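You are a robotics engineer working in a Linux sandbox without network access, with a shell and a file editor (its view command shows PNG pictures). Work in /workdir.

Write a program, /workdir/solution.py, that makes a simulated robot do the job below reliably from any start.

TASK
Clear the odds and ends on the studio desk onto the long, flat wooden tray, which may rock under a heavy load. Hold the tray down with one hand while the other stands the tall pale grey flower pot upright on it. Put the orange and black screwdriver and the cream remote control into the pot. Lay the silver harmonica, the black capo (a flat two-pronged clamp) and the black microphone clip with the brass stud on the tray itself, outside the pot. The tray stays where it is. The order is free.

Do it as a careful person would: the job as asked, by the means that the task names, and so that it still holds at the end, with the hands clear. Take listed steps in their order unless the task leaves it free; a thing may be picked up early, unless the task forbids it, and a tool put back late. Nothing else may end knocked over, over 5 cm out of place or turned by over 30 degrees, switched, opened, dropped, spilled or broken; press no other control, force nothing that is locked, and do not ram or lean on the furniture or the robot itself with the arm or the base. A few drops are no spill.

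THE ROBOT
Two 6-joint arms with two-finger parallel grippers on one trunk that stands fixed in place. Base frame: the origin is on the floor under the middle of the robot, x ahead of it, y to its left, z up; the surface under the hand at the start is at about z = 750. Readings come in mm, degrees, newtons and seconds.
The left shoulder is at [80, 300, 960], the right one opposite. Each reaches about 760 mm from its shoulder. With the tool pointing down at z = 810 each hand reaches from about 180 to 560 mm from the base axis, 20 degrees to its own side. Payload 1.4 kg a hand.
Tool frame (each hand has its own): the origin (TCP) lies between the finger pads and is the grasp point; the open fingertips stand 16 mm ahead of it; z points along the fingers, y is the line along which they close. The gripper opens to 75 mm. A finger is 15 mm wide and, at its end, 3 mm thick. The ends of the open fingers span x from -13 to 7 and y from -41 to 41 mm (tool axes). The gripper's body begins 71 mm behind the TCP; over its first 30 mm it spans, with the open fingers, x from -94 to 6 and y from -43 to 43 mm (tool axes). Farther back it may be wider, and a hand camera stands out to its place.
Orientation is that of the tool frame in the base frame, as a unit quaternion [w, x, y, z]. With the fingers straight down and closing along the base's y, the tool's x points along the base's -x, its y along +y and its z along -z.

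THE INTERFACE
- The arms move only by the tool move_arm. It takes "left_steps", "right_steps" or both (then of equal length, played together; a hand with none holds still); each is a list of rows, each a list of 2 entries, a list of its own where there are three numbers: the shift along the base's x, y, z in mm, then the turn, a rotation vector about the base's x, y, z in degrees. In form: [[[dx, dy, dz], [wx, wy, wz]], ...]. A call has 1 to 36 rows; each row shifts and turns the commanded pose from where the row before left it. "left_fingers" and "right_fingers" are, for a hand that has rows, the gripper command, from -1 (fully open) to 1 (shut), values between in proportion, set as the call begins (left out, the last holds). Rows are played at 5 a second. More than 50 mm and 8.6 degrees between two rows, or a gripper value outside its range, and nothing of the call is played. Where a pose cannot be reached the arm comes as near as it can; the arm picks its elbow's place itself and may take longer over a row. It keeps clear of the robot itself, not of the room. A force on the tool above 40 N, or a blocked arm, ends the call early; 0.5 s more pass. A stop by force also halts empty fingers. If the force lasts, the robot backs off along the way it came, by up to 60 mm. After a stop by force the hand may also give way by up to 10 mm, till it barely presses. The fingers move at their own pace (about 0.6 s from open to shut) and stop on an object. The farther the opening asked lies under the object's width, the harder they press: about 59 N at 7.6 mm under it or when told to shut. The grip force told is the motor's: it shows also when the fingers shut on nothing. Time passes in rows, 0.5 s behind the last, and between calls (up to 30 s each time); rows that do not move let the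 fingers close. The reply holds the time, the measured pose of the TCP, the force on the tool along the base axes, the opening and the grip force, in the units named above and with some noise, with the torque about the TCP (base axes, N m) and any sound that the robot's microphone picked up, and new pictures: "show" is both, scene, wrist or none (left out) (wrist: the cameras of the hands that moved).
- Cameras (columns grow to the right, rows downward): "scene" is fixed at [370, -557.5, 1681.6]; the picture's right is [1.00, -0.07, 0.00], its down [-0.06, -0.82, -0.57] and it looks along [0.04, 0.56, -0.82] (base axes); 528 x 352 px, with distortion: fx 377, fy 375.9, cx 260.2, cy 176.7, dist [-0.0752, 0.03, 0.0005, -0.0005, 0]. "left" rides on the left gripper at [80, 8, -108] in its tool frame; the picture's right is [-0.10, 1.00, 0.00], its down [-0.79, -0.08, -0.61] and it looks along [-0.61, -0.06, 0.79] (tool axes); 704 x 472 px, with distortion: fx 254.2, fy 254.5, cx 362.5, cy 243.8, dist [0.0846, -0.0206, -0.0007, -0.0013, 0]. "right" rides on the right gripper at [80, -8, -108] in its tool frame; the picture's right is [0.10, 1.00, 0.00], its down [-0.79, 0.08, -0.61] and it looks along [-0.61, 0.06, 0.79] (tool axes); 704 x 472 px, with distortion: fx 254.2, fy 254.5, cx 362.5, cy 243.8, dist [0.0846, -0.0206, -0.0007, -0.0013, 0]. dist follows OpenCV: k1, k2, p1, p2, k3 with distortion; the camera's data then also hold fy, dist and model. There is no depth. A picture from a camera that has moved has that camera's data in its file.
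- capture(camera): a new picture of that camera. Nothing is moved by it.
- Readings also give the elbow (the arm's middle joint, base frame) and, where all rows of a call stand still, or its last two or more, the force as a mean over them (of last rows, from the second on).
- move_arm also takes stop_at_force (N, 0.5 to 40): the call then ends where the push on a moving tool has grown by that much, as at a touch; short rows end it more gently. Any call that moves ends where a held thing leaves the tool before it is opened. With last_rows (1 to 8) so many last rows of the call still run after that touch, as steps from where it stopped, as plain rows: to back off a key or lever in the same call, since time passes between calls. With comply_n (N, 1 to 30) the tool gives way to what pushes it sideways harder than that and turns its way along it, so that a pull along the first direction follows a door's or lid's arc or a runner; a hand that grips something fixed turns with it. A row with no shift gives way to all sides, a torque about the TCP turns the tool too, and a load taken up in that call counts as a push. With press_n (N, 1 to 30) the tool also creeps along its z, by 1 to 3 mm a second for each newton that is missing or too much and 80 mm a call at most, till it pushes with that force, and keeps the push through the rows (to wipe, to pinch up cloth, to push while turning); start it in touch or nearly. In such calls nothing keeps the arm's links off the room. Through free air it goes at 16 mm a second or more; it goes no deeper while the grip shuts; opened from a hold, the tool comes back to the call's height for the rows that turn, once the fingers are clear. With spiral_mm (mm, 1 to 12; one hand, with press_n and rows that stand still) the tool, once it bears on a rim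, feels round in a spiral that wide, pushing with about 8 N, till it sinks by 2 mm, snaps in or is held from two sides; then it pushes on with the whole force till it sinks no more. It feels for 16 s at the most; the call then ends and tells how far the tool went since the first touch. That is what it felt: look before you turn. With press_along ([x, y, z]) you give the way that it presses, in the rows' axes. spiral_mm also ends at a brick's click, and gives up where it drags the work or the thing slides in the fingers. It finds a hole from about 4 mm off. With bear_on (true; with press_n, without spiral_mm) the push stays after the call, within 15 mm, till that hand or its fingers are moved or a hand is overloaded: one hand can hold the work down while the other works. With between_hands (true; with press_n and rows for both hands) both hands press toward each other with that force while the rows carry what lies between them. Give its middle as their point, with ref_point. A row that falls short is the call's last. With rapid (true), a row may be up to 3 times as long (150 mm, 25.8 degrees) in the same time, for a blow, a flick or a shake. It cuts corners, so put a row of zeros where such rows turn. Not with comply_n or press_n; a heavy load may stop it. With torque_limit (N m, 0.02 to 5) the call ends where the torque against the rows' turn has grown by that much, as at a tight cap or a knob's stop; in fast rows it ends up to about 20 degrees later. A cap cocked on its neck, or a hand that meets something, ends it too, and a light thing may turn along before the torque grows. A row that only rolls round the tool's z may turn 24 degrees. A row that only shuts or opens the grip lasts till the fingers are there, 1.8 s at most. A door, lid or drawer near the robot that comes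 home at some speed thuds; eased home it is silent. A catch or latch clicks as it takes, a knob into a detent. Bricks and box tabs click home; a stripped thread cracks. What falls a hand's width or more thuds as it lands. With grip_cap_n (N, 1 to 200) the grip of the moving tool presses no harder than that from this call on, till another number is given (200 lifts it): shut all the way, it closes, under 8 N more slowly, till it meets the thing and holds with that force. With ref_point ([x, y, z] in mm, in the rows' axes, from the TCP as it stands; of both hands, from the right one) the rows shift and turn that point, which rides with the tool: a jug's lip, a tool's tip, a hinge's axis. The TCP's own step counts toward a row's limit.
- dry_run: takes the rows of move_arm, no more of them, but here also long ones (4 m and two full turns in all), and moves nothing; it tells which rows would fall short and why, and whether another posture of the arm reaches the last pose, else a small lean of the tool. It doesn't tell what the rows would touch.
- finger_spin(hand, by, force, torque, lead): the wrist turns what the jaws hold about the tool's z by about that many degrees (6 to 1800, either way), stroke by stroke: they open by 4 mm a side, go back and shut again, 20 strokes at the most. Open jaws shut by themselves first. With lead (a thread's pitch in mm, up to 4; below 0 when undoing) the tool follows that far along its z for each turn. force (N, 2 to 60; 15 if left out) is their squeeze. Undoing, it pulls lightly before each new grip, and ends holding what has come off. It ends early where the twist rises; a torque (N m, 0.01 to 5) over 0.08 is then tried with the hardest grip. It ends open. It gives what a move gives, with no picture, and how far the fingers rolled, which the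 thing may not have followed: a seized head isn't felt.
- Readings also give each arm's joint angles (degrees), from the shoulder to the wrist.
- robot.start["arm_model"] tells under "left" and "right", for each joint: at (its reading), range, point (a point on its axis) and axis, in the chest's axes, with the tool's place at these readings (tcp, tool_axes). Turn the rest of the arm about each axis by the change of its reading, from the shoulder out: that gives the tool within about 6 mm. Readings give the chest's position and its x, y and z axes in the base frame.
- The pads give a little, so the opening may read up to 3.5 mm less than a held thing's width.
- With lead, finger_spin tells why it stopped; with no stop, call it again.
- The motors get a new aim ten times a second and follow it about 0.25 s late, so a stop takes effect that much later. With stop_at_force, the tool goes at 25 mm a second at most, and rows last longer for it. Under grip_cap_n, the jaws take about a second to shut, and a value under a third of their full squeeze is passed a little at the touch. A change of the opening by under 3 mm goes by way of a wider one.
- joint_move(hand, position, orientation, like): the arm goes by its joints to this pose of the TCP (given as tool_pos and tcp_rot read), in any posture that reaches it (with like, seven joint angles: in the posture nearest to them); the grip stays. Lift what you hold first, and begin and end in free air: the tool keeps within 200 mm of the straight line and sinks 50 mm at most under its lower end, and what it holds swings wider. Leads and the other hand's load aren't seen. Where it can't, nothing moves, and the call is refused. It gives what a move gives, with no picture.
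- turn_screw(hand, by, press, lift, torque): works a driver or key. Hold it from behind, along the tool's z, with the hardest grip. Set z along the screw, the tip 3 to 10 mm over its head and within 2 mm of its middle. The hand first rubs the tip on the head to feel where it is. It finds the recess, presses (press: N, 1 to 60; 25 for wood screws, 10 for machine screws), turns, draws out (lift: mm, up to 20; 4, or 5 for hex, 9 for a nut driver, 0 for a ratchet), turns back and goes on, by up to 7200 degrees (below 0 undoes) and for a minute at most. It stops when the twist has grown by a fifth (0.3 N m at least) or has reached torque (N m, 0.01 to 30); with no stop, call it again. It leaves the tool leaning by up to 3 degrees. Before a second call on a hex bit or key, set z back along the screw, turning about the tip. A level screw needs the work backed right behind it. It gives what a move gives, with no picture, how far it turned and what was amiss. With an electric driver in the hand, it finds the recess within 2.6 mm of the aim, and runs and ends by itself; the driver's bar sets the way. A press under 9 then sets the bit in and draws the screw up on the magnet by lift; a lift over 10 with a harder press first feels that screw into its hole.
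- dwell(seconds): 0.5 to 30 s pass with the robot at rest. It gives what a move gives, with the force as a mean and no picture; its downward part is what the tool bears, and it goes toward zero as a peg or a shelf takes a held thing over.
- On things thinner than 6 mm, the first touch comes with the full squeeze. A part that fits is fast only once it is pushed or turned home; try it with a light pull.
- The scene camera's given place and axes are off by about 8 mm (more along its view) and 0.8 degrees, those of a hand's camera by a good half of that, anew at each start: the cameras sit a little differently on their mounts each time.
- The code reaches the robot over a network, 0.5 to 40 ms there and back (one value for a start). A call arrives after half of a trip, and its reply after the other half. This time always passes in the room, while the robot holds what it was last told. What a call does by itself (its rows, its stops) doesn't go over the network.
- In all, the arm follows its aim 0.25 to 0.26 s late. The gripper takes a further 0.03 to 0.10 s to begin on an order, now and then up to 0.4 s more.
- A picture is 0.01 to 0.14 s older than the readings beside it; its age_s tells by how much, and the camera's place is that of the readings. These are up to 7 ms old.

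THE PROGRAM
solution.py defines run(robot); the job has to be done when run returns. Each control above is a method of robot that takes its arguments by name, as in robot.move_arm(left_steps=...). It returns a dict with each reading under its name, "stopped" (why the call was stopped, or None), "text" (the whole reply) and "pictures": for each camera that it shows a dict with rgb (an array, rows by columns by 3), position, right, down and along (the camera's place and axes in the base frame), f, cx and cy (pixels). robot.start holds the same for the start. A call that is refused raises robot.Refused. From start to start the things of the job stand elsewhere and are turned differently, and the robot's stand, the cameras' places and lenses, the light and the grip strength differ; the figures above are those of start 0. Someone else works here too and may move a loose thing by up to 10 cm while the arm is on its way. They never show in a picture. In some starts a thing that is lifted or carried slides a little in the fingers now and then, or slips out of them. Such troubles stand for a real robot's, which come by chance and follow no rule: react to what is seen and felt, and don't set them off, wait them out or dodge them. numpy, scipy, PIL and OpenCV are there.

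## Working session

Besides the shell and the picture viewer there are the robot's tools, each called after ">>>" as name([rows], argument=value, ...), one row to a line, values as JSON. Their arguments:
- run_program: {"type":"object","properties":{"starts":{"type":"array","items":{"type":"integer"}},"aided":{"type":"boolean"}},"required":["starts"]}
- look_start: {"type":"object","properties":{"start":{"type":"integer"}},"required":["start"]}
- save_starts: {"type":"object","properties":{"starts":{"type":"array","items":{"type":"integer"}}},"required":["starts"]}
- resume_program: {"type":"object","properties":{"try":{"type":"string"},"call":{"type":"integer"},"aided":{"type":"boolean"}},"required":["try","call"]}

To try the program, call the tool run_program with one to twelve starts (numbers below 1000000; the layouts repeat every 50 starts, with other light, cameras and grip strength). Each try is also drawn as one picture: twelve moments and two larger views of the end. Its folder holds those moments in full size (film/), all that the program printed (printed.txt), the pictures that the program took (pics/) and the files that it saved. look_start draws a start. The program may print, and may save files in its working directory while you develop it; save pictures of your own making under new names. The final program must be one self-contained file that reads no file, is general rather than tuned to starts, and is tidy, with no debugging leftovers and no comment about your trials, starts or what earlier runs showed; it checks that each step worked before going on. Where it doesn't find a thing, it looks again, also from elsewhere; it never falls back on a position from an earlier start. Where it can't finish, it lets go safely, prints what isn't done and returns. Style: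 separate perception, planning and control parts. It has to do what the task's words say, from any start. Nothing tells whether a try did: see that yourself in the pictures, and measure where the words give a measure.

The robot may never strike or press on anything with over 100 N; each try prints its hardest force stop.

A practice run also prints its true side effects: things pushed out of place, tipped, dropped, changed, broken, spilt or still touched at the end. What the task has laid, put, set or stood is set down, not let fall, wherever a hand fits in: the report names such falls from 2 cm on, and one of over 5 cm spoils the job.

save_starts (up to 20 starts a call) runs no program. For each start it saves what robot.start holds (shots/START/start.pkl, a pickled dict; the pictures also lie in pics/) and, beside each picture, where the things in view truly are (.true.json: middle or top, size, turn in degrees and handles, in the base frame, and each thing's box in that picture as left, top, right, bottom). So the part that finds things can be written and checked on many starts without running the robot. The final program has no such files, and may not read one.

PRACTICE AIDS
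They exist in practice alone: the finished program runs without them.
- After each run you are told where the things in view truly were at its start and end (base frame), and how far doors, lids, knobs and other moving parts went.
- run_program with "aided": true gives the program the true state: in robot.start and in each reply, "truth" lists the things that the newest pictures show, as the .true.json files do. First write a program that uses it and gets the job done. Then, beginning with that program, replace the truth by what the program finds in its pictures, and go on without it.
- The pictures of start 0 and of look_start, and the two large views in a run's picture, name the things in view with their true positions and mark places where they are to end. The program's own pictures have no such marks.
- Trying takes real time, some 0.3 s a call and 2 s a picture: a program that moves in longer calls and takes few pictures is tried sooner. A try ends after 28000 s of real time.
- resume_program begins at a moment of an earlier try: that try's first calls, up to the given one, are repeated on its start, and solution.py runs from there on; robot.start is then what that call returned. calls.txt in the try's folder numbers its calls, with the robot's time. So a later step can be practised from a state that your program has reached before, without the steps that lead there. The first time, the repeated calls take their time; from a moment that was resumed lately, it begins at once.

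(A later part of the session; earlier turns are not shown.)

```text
truly, at the end (base frame, mm): capo middle [515.0, 21.0, 764.0], turned -90.0 degrees; keyboard tray middle [500.0, -10.0, 757.0], turned -90.0 degrees; flower pot middle [515.0, -121.0, 851.0], turned -71.0 degrees; cross screwdriver middle [504.0, -94.0, 862.0], turned -147.0 degrees; harmonica middle [511.0, 180.0, 768.0], turned 0.0 degrees; microphone clip middle [514.0, 113.0, 773.0], turned -55.0 degrees; fourth a mini keyboard key middle [476.0, 357.0, 767.0], turned to -0.0 degrees (shut 0.0, open 3.0); fourth b mini keyboard key middle [479.0, 338.0, 767.0], turned to -0.0 degrees (shut 0.0, open 3.0); fifth c mini keyboard key middle [481.0, 320.0, 767.0], turned to -0.0 degrees (shut 0.0, open 3.0); fourth g mini keyboard key middle [476.0, 375.0, 767.0], turned to -0.0 degrees (shut 0.0, open 3.0); fourth f mini keyboard key middle [481.0, 394.0, 767.0], turned to -0.0 degrees (shut 0.0, open 3.0); fourth a sharp mini keyboard key middle [498.0, 347.0, 773.0], turned to -0.0 degrees (shut 0.0, open 3.0); fourth g sharp mini keyboard key middle [499.0, 365.0, 773.0], turned to -0.0 degrees (shut 0.0, open 3.0); fourth e mini keyboard key middle [481.0, 409.0, 767.0], turned to -0.0 degrees (shut 0.0, open 3.0); fourth f sharp mini keyboard key middle [500.0, 383.0, 773.0], turned to -0.0 degrees (shut 0.0, open 3.0); fourth d mini keyboard key middle [478.0, 429.0, 767.0], turned to -0.0 degrees (shut 0.0, open 3.0)
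truly, parts that move: fifth c mini keyboard key turns from 0 (shut) to 3 (open) degrees: -0 at the start, -0 to -0 on the way, -0 at the end; fourth b mini keyboard key turns from 0 (shut) to 3 (open) degrees: -0 at the start, -0 to -0 on the way, -0 at the end; fourth a mini keyboard key turns from 0 (shut) to 3 (open) degrees: -0 at the start, -0 to -0 on the way, -0 at the end; fourth a sharp mini keyboard key turns from 0 (shut) to 3 (open) degrees: -0 at the start, -0 to -0 on the way, -0 at the end; fourth g mini keyboard key turns from 0 (shut) to 3 (open) degrees: -0 at the start, -0 to -0 on the way, -0 at the end; fourth g sharp mini keyboard key turns from 0 (shut) to 3 (open) degrees: -0 at the start, -0 to -0 on the way, -0 at the end; stop key slides from 0 (shut) to 3 (open) mm: -0 at the start, -0 to -0 on the way, -0 at the end; play key slides from 0 (shut) to 3 (open) mm: -0 at the start, -0 to -0 on the way, -0 at the end
All is done.

start 80: the program ran to its end; ended at 339 s after 114 calls; force stops 0; side effects: none; picture: runs/023_start80/film.png
truly, at the start (base frame, mm): capo middle [574.0, -48.0, 756.0], turned -90.0 degrees; keyboard tray middle [450.0, -10.0, 757.0], turned -90.0 degrees; flower pot middle [620.0, -170.0, 843.0], turned -90.0 degrees; cross screwdriver middle [580.0, 100.0, 765.0], turned -90.0 degrees; remote control middle [382.0, -299.0, 755.0], turned -175.0 degrees; harmonica middle [385.0, 269.0, 760.0], turned -90.0 degrees; microphone clip middle [500.0, 252.0, 765.0], turned -90.0 degrees; fifth c mini keyboard key middle [431.0, 320.0, 767.0], turned to -0.0 degrees (shut 0.0, open 3.0); fourth b mini keyboard key middle [429.0, 338.0, 767.0], turned to -0.0 degrees (shut 0.0, open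 3.0); stop key middle [471.0, -323.0, 779.0], slid to -0.0 (shut 0.0, open 3.0); fourth a sharp mini keyboard key middle [448.0, 347.0, 773.0], turned to -0.0 degrees (shut 0.0, open 3.0); fourth a mini keyboard key middle [426.0, 357.0, 767.0], turned to -0.0 degrees (shut 0.0, open 3.0); play key middle [471.0, -351.0, 779.0], slid to -0.0 (shut 0.0, open 3.0); fourth g sharp mini keyboard key middle [449.0, 365.0, 773.0], turned to -0.0 degrees (shut 0.0, open 3.0); fourth g mini keyboard key middle [426.0, 375.0, 767.0], turned to -0.0 degrees (shut 0.0, open 3.0); fourth f sharp mini keyboard key middle [450.0, 383.0, 773.0], turned to -0.0 degrees (shut 0.0, open 3.0)
truly, at the end (base frame, mm): capo middle [464.0, 39.0, 764.0], turned -2.0 degrees; keyboard tray middle [450.0, -10.0, 757.0], turned -90.0 degrees; flower pot middle [463.0, -118.0, 851.0], turned -81.0 degrees; cross screwdriver middle [460.0, -112.0, 850.0], turned -85.0 degrees; harmonica middle [459.0, 180.0, 768.0], turned 1.0 degrees; microphone clip middle [450.0, 124.0, 773.0], turned -93.0 degrees; fourth b mini keyboard key middle [429.0, 338.0, 767.0], turned to -0.0 degrees (shut 0.0, open 3.0); fourth a mini keyboard key middle [426.0, 357.0, 767.0], turned to -0.0 degrees (shut 0.0, open 3.0); fifth c mini keyboard key middle [431.0, 320.0, 767.0], turned to -0.0 degrees (shut 0.0, open 3.0); fourth g mini keyboard key middle [426.0, 375.0, 767.0], turned to -0.0 degrees (shut 0.0, open 3.0); fourth a sharp mini keyboard key middle [448.0, 347.0, 773.0], turned to -0.0 degrees (shut 0.0, open 3.0); fourth f mini keyboard key middle [431.0, 394.0, 767.0], turned to -0.0 degrees (shut 0.0, open 3.0); fourth g sharp mini keyboard key middle [449.0, 365.0, 773.0], turned to -0.0 degrees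 (shut 0.0, open 3.0); fourth f sharp mini keyboard key middle [450.0, 383.0, 773.0], turned to -0.0 degrees (shut 0.0, open 3.0); fourth e mini keyboard key middle [431.0, 409.0, 767.0], turned to -0.0 degrees (shut 0.0, open 3.0); fourth d mini keyboard key middle [428.0, 429.0, 767.0], turned to -0.0 degrees (shut 0.0, open 3.0)
truly, parts that move: fifth c mini keyboard key turns from 0 (shut) to 3 (open) degrees: -0 at the start, -0 to -0 on the way, -0 at the end; fourth b mini keyboard key turns from 0 (shut) to 3 (open) degrees: -0 at the start, -0 to -0 on the way, -0 at the end; stop key slides from 0 (shut) to 3 (open) mm: -0 at the start, -0 to -0 on the way, -0 at the end; fourth a sharp mini keyboard key turns from 0 (shut) to 3 (open) degrees: -0 at the start, -0 to -0 on the way, -0 at the end; fourth a mini keyboard key turns from 0 (shut) to 3 (open) degrees: -0 at the start, -0 to -0 on the way, -0 at the end; play key slides from 0 (shut) to 3 (open) mm: -0 at the start, -0 to -0 on the way, -0 at the end; fourth g sharp mini keyboard key turns from 0 (shut) to 3 (open) degrees: -0 at the start, -0 to -0 on the way, -0 at the end; fourth g mini keyboard key turns from 0 (shut) to 3 (open) degrees: -0 at the start, -0 to -0 on the way, -0 at the end
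All is done.

start 81: the program ran to its end; ended at 362 s after 117 calls; force stops 0; side effects: none; picture: runs/023_start81/film.png
truly, at the start (base frame, mm): capo middle [574.0, 2.0, 756.0], turned -90.0 degrees; keyboard tray middle [450.0, 40.0, 757.0], turned -90.0 degrees; flower pot middle [620.0, -120.0, 843.0], turned -90.0 degrees; cross screwdriver middle [580.0, 150.0, 765.0], turned -90.0 degrees; remote control middle [378.0, -300.0, 755.0], turned -11.0 degrees; harmonica middle [385.0, 319.0, 760.0], turned -90.0 degrees; microphone clip middle [446.0, 306.0, 765.0], turned -95.0 degrees; play key middle [471.0, -301.0, 779.0], slid to -0.0 (shut 0.0, open 3.0); stop key middle [471.0, -273.0, 779.0], slid to -0.0 (shut 0.0, open 3.0); record key middle [471.0, -329.0, 779.0], slid to -0.0 (shut 0.0, open 3.0); fifth c mini keyboard key middle [431.0, 370.0, 767.0], turned to -0.0 degrees (shut 0.0, open 3.0); fourth b mini keyboard key middle [429.0, 388.0, 767.0], turned to -0.0 degrees (shut 0.0, open 3.0); fourth a sharp mini keyboard key middle [448.0, 397.0, 773.0], turned to -0.0 degrees (shut 0.0, open 3.0); fourth a mini keyboard key middle [426.0, 407.0, 767.0], turned to -0.0 degrees (shut 0.0, open 3.0); arm key middle [522.0, -301.0, 779.0], slid to -0.0 (shut 0.0, open 3.0); solo key middle [522.0, -273.0, 779.0], slid to -0.0 (shut 0.0, open 3.0)
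truly, at the end (base frame, mm): capo middle [477.0, 81.0, 764.0], turned -91.0 degrees; keyboard tray middle [450.0, 40.0, 757.0], turned -90.0 degrees; flower pot middle [467.0, -64.0, 851.0], turned -75.0 degrees; cross screwdriver middle [449.0, -75.0, 860.0], turned -44.0 degrees; harmonica middle [465.0, 227.0, 768.0], turned 1.0 degrees; microphone clip middle [459.0, 161.0, 773.0], turned -96.0 degrees; fifth c mini keyboard key middle [431.0, 370.0, 767.0], turned to -0.0 degrees (shut 0.0, open 3.0); fourth b mini keyboard key middle [429.0, 388.0, 767.0], turned to -0.0 degrees (shut 0.0, open 3.0); fourth a mini keyboard key middle [426.0, 407.0, 767.0], turned to -0.0 degrees (shut 0.0, open 3.0); fourth a sharp mini keyboard key middle [448.0, 397.0, 773.0], turned to -0.0 degrees (shut 0.0, open 3.0); fourth g mini keyboard key middle [426.0, 425.0, 767.0], turned to -0.0 degrees (shut 0.0, open 3.0); fourth g sharp mini keyboard key middle [449.0, 415.0, 773.0], turned to -0.0 degrees (shut 0.0, open 3.0); fourth f mini keyboard key middle [431.0, 444.0, 767.0], turned to -0.0 degrees (shut 0.0, open 3.0); fourth f sharp mini keyboard key middle [450.0, 433.0, 773.0], turned to -0.0 degrees (shut 0.0, open 3.0); fourth e mini keyboard key middle [431.0, 459.0, 767.0], turned to -0.0 degrees (shut 0.0, open 3.0); third c sharp piano key middle [356.0, 312.0, 682.0], turned to -0.0 degrees (shut 0.0, open 4.0)
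truly, parts that move: play key slides from 0 (shut) to 3 (open) mm: -0 at the start, -0 to -0 on the way, -0 at the end; stop key slides from 0 (shut) to 3 (open) mm: -0 at the start, -0 to -0 on the way, -0 at the end; record key slides from 0 (shut) to 3 (open) mm: -0 at the start, -0 to -0 on the way, -0 at the end; fifth c mini keyboard key turns from 0 (shut) to 3 (open) degrees: -0 at the start, -0 to -0 on the way, -0 at the end; fourth b mini keyboard key turns from 0 (shut) to 3 (open) degrees: -0 at the start, -0 to -0 on the way, -0 at the end; fourth a sharp mini keyboard key turns from 0 (shut) to 3 (open) degrees: -0 at the start, -0 to -0 on the way, -0 at the end; fourth a mini keyboard key turns from 0 (shut) to 3 (open) degrees: -0 at the start, -0 to -0 on the way, -0 at the end; arm key slides from 0 (shut) to 3 (open) mm: -0 at the start, -0 to -0 on the way, -0 at the end
All is done.

start 82: the program ran to its end; ended at 376 s after 129 calls; force stops 0; side effects: none; picture: runs/023_start82/film.png
truly, at the start (base frame, mm): capo middle [574.0, -98.0, 756.0], turned -90.0 degrees; keyboard tray middle [450.0, -60.0, 757.0], turned -90.0 degrees; flower pot middle [620.0, -220.0, 843.0], turned -90.0 degrees; cross screwdriver middle [580.0, 50.0, 765.0], turned -90.0 degrees; remote control middle [376.0, -356.0, 755.0], turned -169.0 degrees; harmonica middle [401.0, 206.0, 760.0], turned -13.0 degrees; microphone clip middle [563.0, 212.0, 765.0], turned 62.0 degrees; fourth a mini keyboard key middle [426.0, 307.0, 767.0], turned to -0.0 degrees (shut 0.0, open 3.0); fourth b mini keyboard key middle [429.0, 288.0, 767.0], turned to -0.0 degrees (shut 0.0, open 3.0); fourth a sharp mini keyboard key middle [448.0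, 297.0, 773.0], turned to -0.0 degrees (shut 0.0, open 3.0); fourth g mini keyboard key middle [426.0, 325.0, 767.0], turned to -0.0 degrees (shut 0.0, open 3.0); fourth g sharp mini keyboard key middle [449.0, 315.0, 773.0], turned to -0.0 degrees (shut 0.0, open 3.0); fifth c mini keyboard key middle [431.0, 270.0, 767.0], turned to -0.0 degrees (shut 0.0, open 3.0); fourth f sharp mini keyboard key middle [450.0, 333.0, 773.0], turned to -0.0 degrees (shut 0.0, open 3.0); fourth f mini keyboard key middle [431.0, 344.0, 767.0], turned to -0.0 degrees (shut 0.0, open 3.0); fourth e mini keyboard key middle [431.0, 359.0, 767.0], turned to -0.0 degrees (shut 0.0, open 3.0)
truly, at the end (base frame, mm): capo middle [465.0, -13.0, 764.0], turned -100.0 degrees; keyboard tray middle [450.0, -61.0, 757.0], turned -90.0 degrees; flower pot middle [462.0, -170.0, 851.0], turned -79.0 degrees; cross screwdriver middle [449.0, -168.0, 850.0], turned -67.0 degrees; harmonica middle [458.0, 131.0, 768.0], turned 1.0 degrees; microphone clip middle [474.0, 75.0, 773.0], turned 80.0 degrees; fourth g mini keyboard key middle [426.0, 325.0, 767.0], turned to -0.0 degrees (shut 0.0, open 3.0); fourth a mini keyboard key middle [426.0, 307.0, 767.0], turned to -0.0 degrees (shut 0.0, open 3.0); fourth f mini keyboard key middle [431.0, 344.0, 767.0], turned to -0.0 degrees (shut 0.0, open 3.0); fourth b mini keyboard key middle [429.0, 288.0, 767.0], turned to -0.0 degrees (shut 0.0, open 3.0); fourth e mini keyboard key middle [431.0, 359.0, 767.0], turned to -0.0 degrees (shut 0.0, open 3.0); fourth d mini keyboard key middle [428.0, 379.0, 767.0], turned to -0.0 degrees (shut 0.0, open 3.0); fifth c mini keyboard key middle [431.0, 270.0, 767.0], turned to -0.0 degrees (shut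 0.0, open 3.0); fourth g sharp mini keyboard key middle [449.0, 315.0, 773.0], turned to -0.0 degrees (shut 0.0, open 3.0); fourth f sharp mini keyboard key middle [450.0, 333.0, 773.0], turned to -0.0 degrees (shut 0.0, open 3.0); fourth a sharp mini keyboard key middle [448.0, 297.0, 773.0], turned to -0.0 degrees (shut 0.0, open 3.0)
truly, parts that move: fourth a mini keyboard key turns from 0 (shut) to 3 (open) degrees: -0 at the start, -0 to -0 on the way, -0 at the end; fourth b mini keyboard key turns from 0 (shut) to 3 (open) degrees: -0 at the start, -0 to -0 on the way, -0 at the end; fourth a sharp mini keyboard key turns from 0 (shut) to 3 (open) degrees: -0 at the start, -0 to -0 on the way, -0 at the end; fourth g mini keyboard key turns from 0 (shut) to 3 (open) degrees: -0 at the start, -0 to -0 on the way, -0 at the end; fourth g sharp mini keyboard key turns from 0 (shut) to 3 (open) degrees: -0 at the start, -0 to -0 on the way, -0 at the end; fifth c mini keyboard key turns from 0 (shut) to 3 (open) degrees: -0 at the start, -0 to -0 on the way, -0 at the end; fourth f sharp mini keyboard key turns from 0 (shut) to 3 (open) degrees: -0 at the start, -0 to -0 on the way, -0 at the end; fourth f mini keyboard key turns from 0 (shut) to 3 (open) degrees: -0 at the start, -0 to -0 on the way, -0 at the end
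Setback: stopped in row 9 (right hand): the held thing left the tool; the commanded pose is now the measured one
All is done.

start 83: the program ran to its end; ended at 347 s after 113 calls; force stops 0; side effects: none; picture: runs/023_start83/film.png
truly, at the start (base frame, mm): capo middle [574.0, -48.0, 756.0], turned -90.0 degrees; keyboard tray middle [450.0, -10.0, 757.0], turned -90.0 degrees; flower pot middle [620.0, -170.0, 843.0], turned -90.0 degrees; cross screwdriver middle [571.0, 118.0, 765.0], turned 97.0 degrees; remote control middle [384.0, -342.0, 755.0], turned -173.0 degrees; harmonica middle [385.0, 269.0, 760.0], turned -90.0 degrees; microphone clip middle [479.0, 261.0, 765.0], turned 174.0 degrees; fifth c mini keyboard key middle [431.0, 320.0, 767.0], turned to -0.0 degrees (shut 0.0, open 3.0); fourth b mini keyboard key middle [429.0, 338.0, 767.0], turned to -0.0 degrees (shut 0.0, open 3.0); stop key middle [471.0, -323.0, 779.0], slid to -0.0 (shut 0.0, open 3.0); fourth a sharp mini keyboard key middle [448.0, 347.0, 773.0], turned to -0.0 degrees (shut 0.0, open 3.0); fourth a mini keyboard key middle [426.0, 357.0, 767.0], turned to -0.0 degrees (shut 0.0, open 3.0); play key middle [471.0, -351.0, 779.0], slid to -0.0 (shut 0.0, open 3.0); fourth g sharp mini keyboard key middle [449.0, 365.0, 773.0], turned to -0.0 degrees (shut 0.0, open 3.0); fourth g mini keyboard key middle [426.0, 375.0, 767.0], turned to -0.0 degrees (shut 0.0, open 3.0); fourth f sharp mini keyboard key middle [450.0, 383.0, 773.0], turned to -0.0 degrees (shut 0.0, open 3.0)
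truly, at the end (base frame, mm): capo middle [464.0, 35.0, 764.0], turned -91.0 degrees; keyboard tray middle [450.0, -10.0, 757.0], turned -90.0 degrees; flower pot middle [466.0, -123.0, 851.0], turned -80.0 degrees; cross screwdriver middle [445.0, -119.0, 860.0], turned -84.0 degrees; remote control middle [467.0, -121.0, 792.0], turned 175.0 degrees; harmonica middle [453.0, 181.0, 768.0], turned 0.0 degrees; microphone clip middle [453.0, 117.0, 773.0], turned 176.0 degrees; fourth b mini keyboard key middle [429.0, 338.0, 767.0], turned to -0.0 degrees (shut 0.0, open 3.0); fourth a mini keyboard key middle [426.0, 357.0, 767.0], turned to -0.0 degrees (shut 0.0, open 3.0); fifth c mini keyboard key middle [431.0, 320.0, 767.0], turned to -0.0 degrees (shut 0.0, open 3.0); fourth g mini keyboard key middle [426.0, 375.0, 767.0], turned to -0.0 degrees (shut 0.0, open 3.0); fourth a sharp mini keyboard key middle [448.0, 347.0, 773.0], turned to -0.0 degrees (shut 0.0, open 3.0); fourth f mini keyboard key middle [431.0, 394.0, 767.0], turned to -0.0 degrees (shut 0.0, open 3.0); fourth g sharp mini keyboard key middle [449.0, 365.0, 773.0], turned to -0.0 degrees (shut 0.0, open 3.0); fourth f sharp mini keyboard key middle [450.0, 383.0, 773.0], turned to -0.0 degrees (shut 0.0, open 3.0); fourth e mini keyboard key middle [431.0, 409.0, 767.0], turned to -0.0 degrees (shut 0.0, open 3.0)
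truly, parts that move: fifth c mini keyboard key turns from 0 (shut) to 3 (open) degrees: -0 at the start, -0 to -0 on the way, -0 at the end; fourth b mini keyboard key turns from 0 (shut) to 3 (open) degrees: -0 at the start, -0 to -0 on the way, -0 at the end; stop key slides from 0 (shut) to 3 (open) mm: -0 at the start, -0 to -0 on the way, -0 at the end; fourth a sharp mini keyboard key turns from 0 (shut) to 3 (open) degrees: -0 at the start, -0 to -0 on the way, -0 at the end; fourth a mini keyboard key turns from 0 (shut) to 3 (open) degrees: -0 at the start, -0 to -0 on the way, -0 at the end; play key slides from 0 (shut) to 3 (open) mm: -0 at the start, -0 to -0 on the way, -0 at the end; fourth g sharp mini keyboard key turns from 0 (shut) to 3 (open) degrees: -0 at the start, -0 to -0 on the way, -0 at the end; fourth g mini keyboard key turns from 0 (shut) to 3 (open) degrees: -0 at the start, -0 to -0 on the way, -0 at the end
All is done.

start 84: the program ran to its end; ended at 322 s after 111 calls; force stops 0; side effects: none; picture: runs/023_start84/film.png
truly, at the start (base frame, mm): capo middle [524.0, -48.0, 756.0], turned -90.0 degrees; keyboard tray middle [400.0, -10.0, 757.0], turned -90.0 degrees; flower pot middle [570.0, -170.0, 843.0], turned -90.0 degrees; cross screwdriver middle [533.0, 127.0, 765.0], turned 93.0 degrees; remote control middle [331.0, -305.0, 755.0], turned -168.0 degrees; harmonica middle [354.0, 251.0, 760.0], turned 10.0 degrees; microphone clip middle [450.0, 252.0, 765.0], turned -90.0 degrees; stop key middle [421.0, -323.0, 779.0], slid to -0.0 (shut 0.0, open 3.0); play key middle [421.0, -351.0, 779.0], slid to -0.0 (shut 0.0, open 3.0); fifth c mini keyboard key middle [381.0, 320.0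, 767.0], turned to -0.0 degrees (shut 0.0, open 3.0); fourth a sharp mini keyboard key middle [398.0, 347.0, 773.0], turned to -0.0 degrees (shut 0.0, open 3.0); fourth b mini keyboard key middle [379.0, 338.0, 767.0], turned to -0.0 degrees (shut 0.0, open 3.0); fourth g sharp mini keyboard key middle [399.0, 365.0, 773.0], turned to -0.0 degrees (shut 0.0, open 3.0); solo key middle [472.0, -323.0, 779.0], slid to -0.0 (shut 0.0, open 3.0); fourth a mini keyboard key middle [376.0, 357.0, 767.0], turned to -0.0 degrees (shut 0.0, open 3.0); record key middle [421.0, -379.0, 779.0], slid to -0.0 (shut 0.0, open 3.0)
truly, at the end (base frame, mm): capo middle [410.0, 22.0, 764.0], turned -92.0 degrees; keyboard tray middle [400.0, -10.0, 757.0], turned -90.0 degrees; flower pot middle [415.0, -121.0, 851.0], turned -71.0 degrees; cross screwdriver middle [413.0, -104.0, 864.0], turned -178.0 degrees; harmonica middle [405.0, 181.0, 768.0], turned -3.0 degrees; microphone clip middle [399.0, 105.0, 773.0], turned -92.0 degrees; fourth b mini keyboard key middle [379.0, 338.0, 767.0], turned to -0.0 degrees (shut 0.0, open 3.0); fifth c mini keyboard key middle [381.0, 320.0, 767.0], turned to -0.0 degrees (shut 0.0, open 3.0); fourth a mini keyboard key middle [376.0, 357.0, 767.0], turned to -0.0 degrees (shut 0.0, open 3.0); fourth g mini keyboard key middle [376.0, 375.0, 767.0], turned to -0.0 degrees (shut 0.0, open 3.0); fourth a sharp mini keyboard key middle [398.0, 347.0, 773.0], turned to -0.0 degrees (shut 0.0, open 3.0); fourth g sharp mini keyboard key middle [399.0, 365.0, 773.0], turned to -0.0 degrees (shut 0.0, open 3.0); fourth f mini keyboard key middle [381.0, 394.0, 767.0], turned to -0.0 degrees (shut 0.0, open 3.0); fourth f sharp mini keyboard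 key middle [400.0, 383.0, 773.0], turned to -0.0 degrees (shut 0.0, open 3.0); fourth e mini keyboard key middle [381.0, 409.0, 767.0], turned to -0.0 degrees (shut 0.0, open 3.0); fourth d mini keyboard key middle [378.0, 429.0, 767.0], turned to -0.0 degrees (shut 0.0, open 3.0)
truly, parts that move: stop key slides from 0 (shut) to 3 (open) mm: -0 at the start, -0 to -0 on the way, -0 at the end; play key slides from 0 (shut) to 3 (open) mm: -0 at the start, -0 to -0 on the way, -0 at the end; fifth c mini keyboard key turns from 0 (shut) to 3 (open) degrees: -0 at the start, -0 to -0 on the way, -0 at the end; fourth a sharp mini keyboard key turns from 0 (shut) to 3 (open) degrees: -0 at the start, -0 to -0 on the way, -0 at the end; fourth b mini keyboard key turns from 0 (shut) to 3 (open) degrees: -0 at the start, -0 to -0 on the way, -0 at the end; fourth g sharp mini keyboard key turns from 0 (shut) to 3 (open) degrees: -0 at the start, -0 to -0 on the way, -0 at the end; solo key slides from 0 (shut) to 3 (open) mm: -0 at the start, -0 to -0 on the way, -0 at the end; fourth a mini keyboard key turns from 0 (shut) to 3 (open) degrees: -0 at the start, -0 to -0 on the way, -0 at the end
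All is done.

start 85: the program ran to its end; ended at 334 s after 113 calls; force stops 0; side effects: none; picture: runs/023_start85/film.png
truly, at the start (base frame, mm): capo middle [524.0, -48.0, 756.0], turned -90.0 degrees; keyboard tray middle [400.0, -10.0, 757.0], turned -90.0 degrees; flower pot middle [570.0, -170.0, 843.0], turned -90.0 degrees; cross screwdriver middle [527.0, 132.0, 765.0], turned -84.0 degrees; remote control middle [339.0, -375.0, 755.0], turned 163.0 degrees; harmonica middle [335.0, 269.0, 760.0], turned -90.0 degrees; microphone clip middle [450.0, 252.0, 765.0], turned -90.0 degrees; stop key middle [421.0, -323.0, 779.0], slid to -0.0 (shut 0.0, open 3.0); play key middle [421.0, -351.0, 779.0], slid to -0.0 (shut 0.0, open 3.0); fifth c mini keyboard key middle [381.0, 320.0, 767.0], turned to -0.0 degrees (shut 0.0, open 3.0); fourth a sharp mini keyboard key middle [398.0, 347.0, 773.0], turned to -0.0 degrees (shut 0.0, open 3.0); fourth b mini keyboard key middle [379.0, 338.0, 767.0], turned to -0.0 degrees (shut 0.0, open 3.0); fourth g sharp mini keyboard key middle [399.0, 365.0, 773.0], turned to -0.0 degrees (shut 0.0, open 3.0); solo key middle [472.0, -323.0, 779.0], slid to -0.0 (shut 0.0, open 3.0); fourth a mini keyboard key middle [376.0, 357.0, 767.0], turned to -0.0 degrees (shut 0.0, open 3.0); record key middle [421.0, -379.0, 779.0], slid to -0.0 (shut 0.0, open 3.0)
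truly, at the end (base frame, mm): capo middle [412.0, 29.0, 764.0], turned -88.0 degrees; keyboard tray middle [400.0, -10.0, 757.0], turned -90.0 degrees; flower pot middle [423.0, -117.0, 851.0], turned -81.0 degrees; cross screwdriver middle [410.0, -118.0, 851.0], turned -55.0 degrees; harmonica middle [407.0, 180.0, 768.0], turned -177.0 degrees; microphone clip middle [409.0, 109.0, 773.0], turned -105.0 degrees; fourth b mini keyboard key middle [379.0, 338.0, 767.0], turned to -0.0 degrees (shut 0.0, open 3.0); fifth c mini keyboard key middle [381.0, 320.0, 767.0], turned to -0.0 degrees (shut 0.0, open 3.0); fourth a mini keyboard key middle [376.0, 357.0, 767.0], turned to -0.0 degrees (shut 0.0, open 3.0); fourth g mini keyboard key middle [377.0, 375.0, 767.0], turned to -0.0 degrees (shut 0.0, open 3.0); fourth a sharp mini keyboard key middle [399.0, 347.0, 773.0], turned to -0.0 degrees (shut 0.0, open 3.0); fourth g sharp mini keyboard key middle [399.0, 365.0, 773.0], turned to -0.0 degrees (shut 0.0, open 3.0); fourth f mini keyboard key middle [381.0, 394.0, 767.0], turned to -0.0 degrees (shut 0.0, open 3.0); fourth f sharp mini keyboard key middle [400.0, 383.0, 773.0], turned to -0.0 degrees (shut 0.0, open 3.0); fourth e mini keyboard key middle [381.0, 409.0, 767.0], turned to -0.0 degrees (shut 0.0, open 3.0); fourth d mini keyboard key middle [378.0, 429.0, 767.0], turned to -0.0 degrees (shut 0.0, open 3.0)
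truly, parts that move: stop key slides from 0 (shut) to 3 (open) mm: -0 at the start, -0 to -0 on the way, -0 at the end; play key slides from 0 (shut) to 3 (open) mm: -0 at the start, -0 to -0 on the way, -0 at the end; fifth c mini keyboard key turns from 0 (shut) to 3 (open) degrees: -0 at the start, -0 to -0 on the way, -0 at the end; fourth a sharp mini keyboard key turns from 0 (shut) to 3 (open) degrees: -0 at the start, -0 to -0 on the way, -0 at the end; fourth b mini keyboard key turns from 0 (shut) to 3 (open) degrees: -0 at the start, -0 to -0 on the way, -0 at the end; fourth g sharp mini keyboard key turns from 0 (shut) to 3 (open) degrees: -0 at the start, -0 to -0 on the way, -0 at the end; solo key slides from 0 (shut) to 3 (open) mm: -0 at the start, -0 to -0 on the way, -0 at the end; fourth a mini keyboard key turns from 0 (shut) to 3 (open) degrees: -0 at the start, -0 to -0 on the way, -0 at the end
All is done.
```

```bash
cd /workdir && cat dev/brief.sh; ls runs/023_start76 runs/023_start76/pics | head -60; cat > dev/potlooks.py <<'EOF'
import sys, glob, cv2, numpy as np
tiles = []
for run in sys.argv[1:]:
    pics = sorted(glob.glob(f'/workdir/runs/{run}/pics/*.png'))
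    pics = [p for p in pics if 'scene' not in p]
    im = cv2.imread(pics[-1])
    im = im[0:330, 190:540].copy()
    cv2.putText(im, run, (5, 320), cv2.FONT_HERSHEY_SIMPLEX, 0.6, (0, 255, 255), 2)
    tiles.append(im)
while len(tiles) % 4: tiles.append(np.zeros_like(tiles[0]))
cv2.imwrite('/workdir/pics/potlooks.png', np.vstack([np.hstack(tiles[i:i + 4]) for i in range(0, len(tiles), 4)]))
EOF
python3 dev/potlooks.py $(ls runs | grep '^023_')
```

```text
grep -v "^    [0-9]" /workdir/runs/$1/debug.txt | sed 's/ own .*//; s/  */ /g' | awk '/^ (touch|grip|contents)/{printf "%s;",$0;next}{printf "\n%s",$0}'; echo
runs/023_start76:
calls.txt
debug.txt
film
film.png
log.pkl
pics
printed.txt
solution.py

runs/023_start76/pics:
000_left.json
000_left.png
000_right.json
000_right.png
000_scene.json
000_scene.png
001_left.json
001_left.png
002_left.json
002_left.png
003_left.json
003_left.png
005_right.json
005_right.png
006_right.json
006_right.png
007_right.json
007_right.png
011_left.json
011_left.png
025_left.json
025_left.png
027_left.json
027_left.png
037_left.json
037_left.png
039_left.json
039_left.png
047_left.json
047_left.png
048_left.json
048_left.png
057_left.json
057_left.png
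060_left.json
060_left.png
067_left.json
067_left.png
070_right.json
070_right.png
078_right.json
078_right.png
081_right.json
081_right.png
088_right.json
088_right.png
095_right.json
095_right.png
101_right.json
```

View /workdir/pics/potlooks.png

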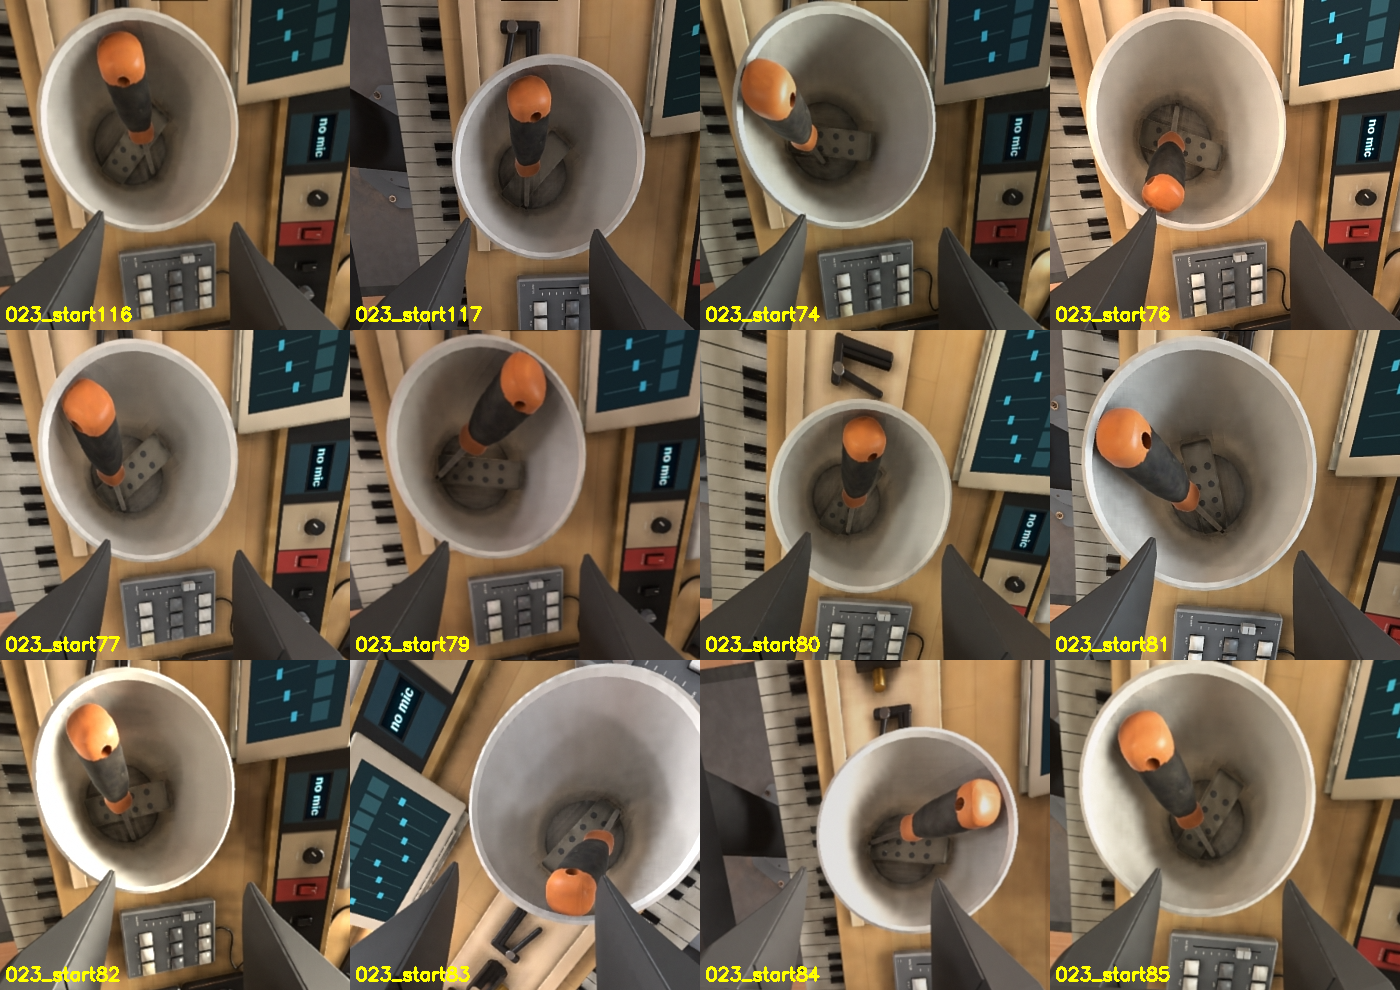

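```bash
cd /workdir && sh dev/brief.sh 023_start76 | cut -c1-260; echo ======; sh dev/brief.sh 023_start82 | cut -c1-260
```

```text
 find pot [ 611. -175. 0.] q0.70 v0
 find screwdriver [575.1 100.4 268.5] q0.71 v0
 find clip [496.5 262. -1. ] q0.73 v0
 find capo [570.5 -47. -0.8] q0.82 v0
 find remote [ 382. -314.5 89.3] q0.83 v0
 find harmonica [401.9 269.9 9.4] q0.70 v0
 find tablet [683. 53. 0.] q0.89 v0
tray [445.9 -8.7 -0. 344.1] -1
plan harmonica (-110, 14) left 2.1 w28 o58 skew0 [381 266 767 y9 l18 t0] 2.5s
 find harmonica [415.2 272.1 9.4] q0.74 v0 pic 8 touch 1.9; grip 27.4 of 28;
Setback: the harmonica slipped out
 !! 15 stopped in row 1 (left hand): the held thing left the tool; the commanded pose is now the measured one []
Setback: stopped in row 1 (left hand): the held thing left the tool; the commanded pose is now the measured one
 find harmonica [402.3 270.7 12. ] q0.77 v0 pic 19
plan harmonica (-110, 14) left 1.7 w28 o58 skew0 [383 263 772 y12 l0 t12] 12.0s
 find harmonica [403.6 271.7 11.1] q0.70 v0 pic 20 touch 2.7; grip 29.4 of 28; touch 5.1;
 find harmonica [454. 179. -2.2] q0.64 v0 pic 35
plan clip (-110, 14) left 1.7 w55 o75 skew0 [496 256 766 y-91 l0 t0] 6.8s
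 find clip [496.5 261.2 0.4] q0.82 v0 pic 36 touch 0.7; grip 54.2 of 55; touch 1.4;
 find clip [444.5 132.1 -1.3] q0.78 v0 pic 51
plan capo (-110, 14) right 0.6 w9 o32 skew0 [548 -69 771 y78 l6 t-16] 4.6s
 find capo [569.7 -50.6 -0.8] q0.80 v0 pic 53 touch -2.1; grip 8.0 of 9; touch 2.2;
 find capo [458.9 45.2 0.2] q0.79 v0 pic 68
plan pot (-110, 14) right 1.9 w9 o52 skew0 [587 -110 915 y20 l42 t0] 1.7s touch 1.8;
 find pot [ 611.1 -171.4 0. ] q0.84 v0 pic 74 grip 7.5 of 9; touch 7.2;
 find pot [ 460.9 -116. 0. ] q0.86 v0 pic 90 contents 0.000 0.001;
plan remote (-110, 14) right 2.6 w34 o60 skew0 [382 -276 767 y89 l12 t0] 9.8s
 find remote [ 381.2 -314.5 90.3] q0.84 v0 pic 91 touch 0.5; grip 33.2 of 34;
 find pot [ 460.4 -114.7 0. ] q0.84 v0 pic 106 contents 0.000 0.155;
plan screwdriver (-110, 14) left 2.8 w32 o58 skew0 [575 174 771 y88 l-24 t-8] 12.3s
 find screwdriver [571. 33. 264.] q0.67 v0 pic 108
plan screwdriver (-110, 14) left 2.2 w32 o58 skew0 [573 88 772 y84 l6 t-12] 11.9s
 find screwdriver [575.2 21.9 270.2] q0.77 v0 pic 109 touch -1.7; grip 33.4 of 32;
 find pot [ 460.4 -112.5 0. ] q0.80 v0 pic 126 contents 0.034 0.228;
All is done.
======

 find pot [ 614. -219.5 0. ] q0.73 v0
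 find screwdriver [571.9 47.5 269.1] q0.70 v0
 find clip [550.7 205.9 156. ] q0.68 v0
 find capo [567. -98. -3.2] q0.74 v0
 find remote [ 371.1 -356.7 101.5] q0.87 v0
 find harmonica [398.6 205.9 166.7] q0.72 v0
 find tablet [674.5 -9. 0. ] q0.91 v0
tray [444.1 -59.7 0. 341.9] -1
plan harmonica (-110, 14) left 2.4 w28 o58 skew0 [393 207 766 y-13 l6 t0] 16.0s
 find harmonica [399.1 205.1 166.7] q0.76 v0 pic 8 touch 1.0; grip 27.1 of 28; touch 1.4;
 find harmonica [455. 133. 3.3] q0.64 v0 pic 23
plan clip (-110, 14) left 1.6 w55 o75 skew0 [555 216 766 y-114 l6 t0] 1.3s
 find clip [555.4 207. 153. ] q0.86 v0 pic 24 touch -0.2; grip 54.0 of 55; touch 1.7;
 find clip [465.5 65.8 170. ] q0.84 v0 pic 39
plan capo (-110, 14) right 0.7 w9 o30 skew0 [547 -110 770 y75 l6 t-12] 12.9s
 find capo [ 566.7 -103.2 -0.8] q0.73 v0 pic 41 touch 0.2; grip 8.3 of 9;
 !! 49 stopped in row 9 (right hand): the held thing left the tool; the commanded pose is now the measured one []
Setback: stopped in row 9 (right hand): the held thing left the tool; the commanded pose is now the measured one
 find capo [492.2 -50.2 349.6] q0.81 v0 pic 53
plan capo (-110, 14) left 1.6 w43 o66 skew0 [496 -43 777 y-100 l24 t4] 16.5s
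 find capo [493. -49.7 349.6] q0.85 v0 pic 55 touch -0.2; grip 43.5 of 43; touch 0.8;
 find capo [457. -9.7 -9.2] q0.85 v0 pic 70
plan pot (-110, 14) right 1.9 w9 o52 skew0 [596 -152 915 y14 l42 t0] 1.8s touch -0.9;
 find pot [ 618.6 -217.1 0. ] q0.83 v0 pic 75 grip 7.9 of 9; touch 7.6;
 find pot [ 462.6 -167.6 0. ] q0.64 v0 pic 91 contents 0.000 0.005;
plan remote (-110, 14) right 2.4 w34 o60 skew0 [367 -333 769 y101 l12 t4] 12.5s
 find remote [ 368.9 -353.4 102.3] q0.89 v0 pic 92 touch 2.9; grip 33.2 of 34;
 find pot [ 461.5 -166.7 0. ] q0.62 v0 pic 106 contents 0.000 0.169;
plan screwdriver (-110, 14) left 2.8 w32 o58 skew0 [572 121 769 y89 l-24 t-4] 5.4s
 find screwdriver [574.8 42.2 269.6] q0.78 v0 pic 108 touch -0.5; grip 33.0 of 32;
 find pot [ 459.1 -167.2 0. ] q0.61 v0 pic 128 contents 0.029 0.293;
All is done.
```

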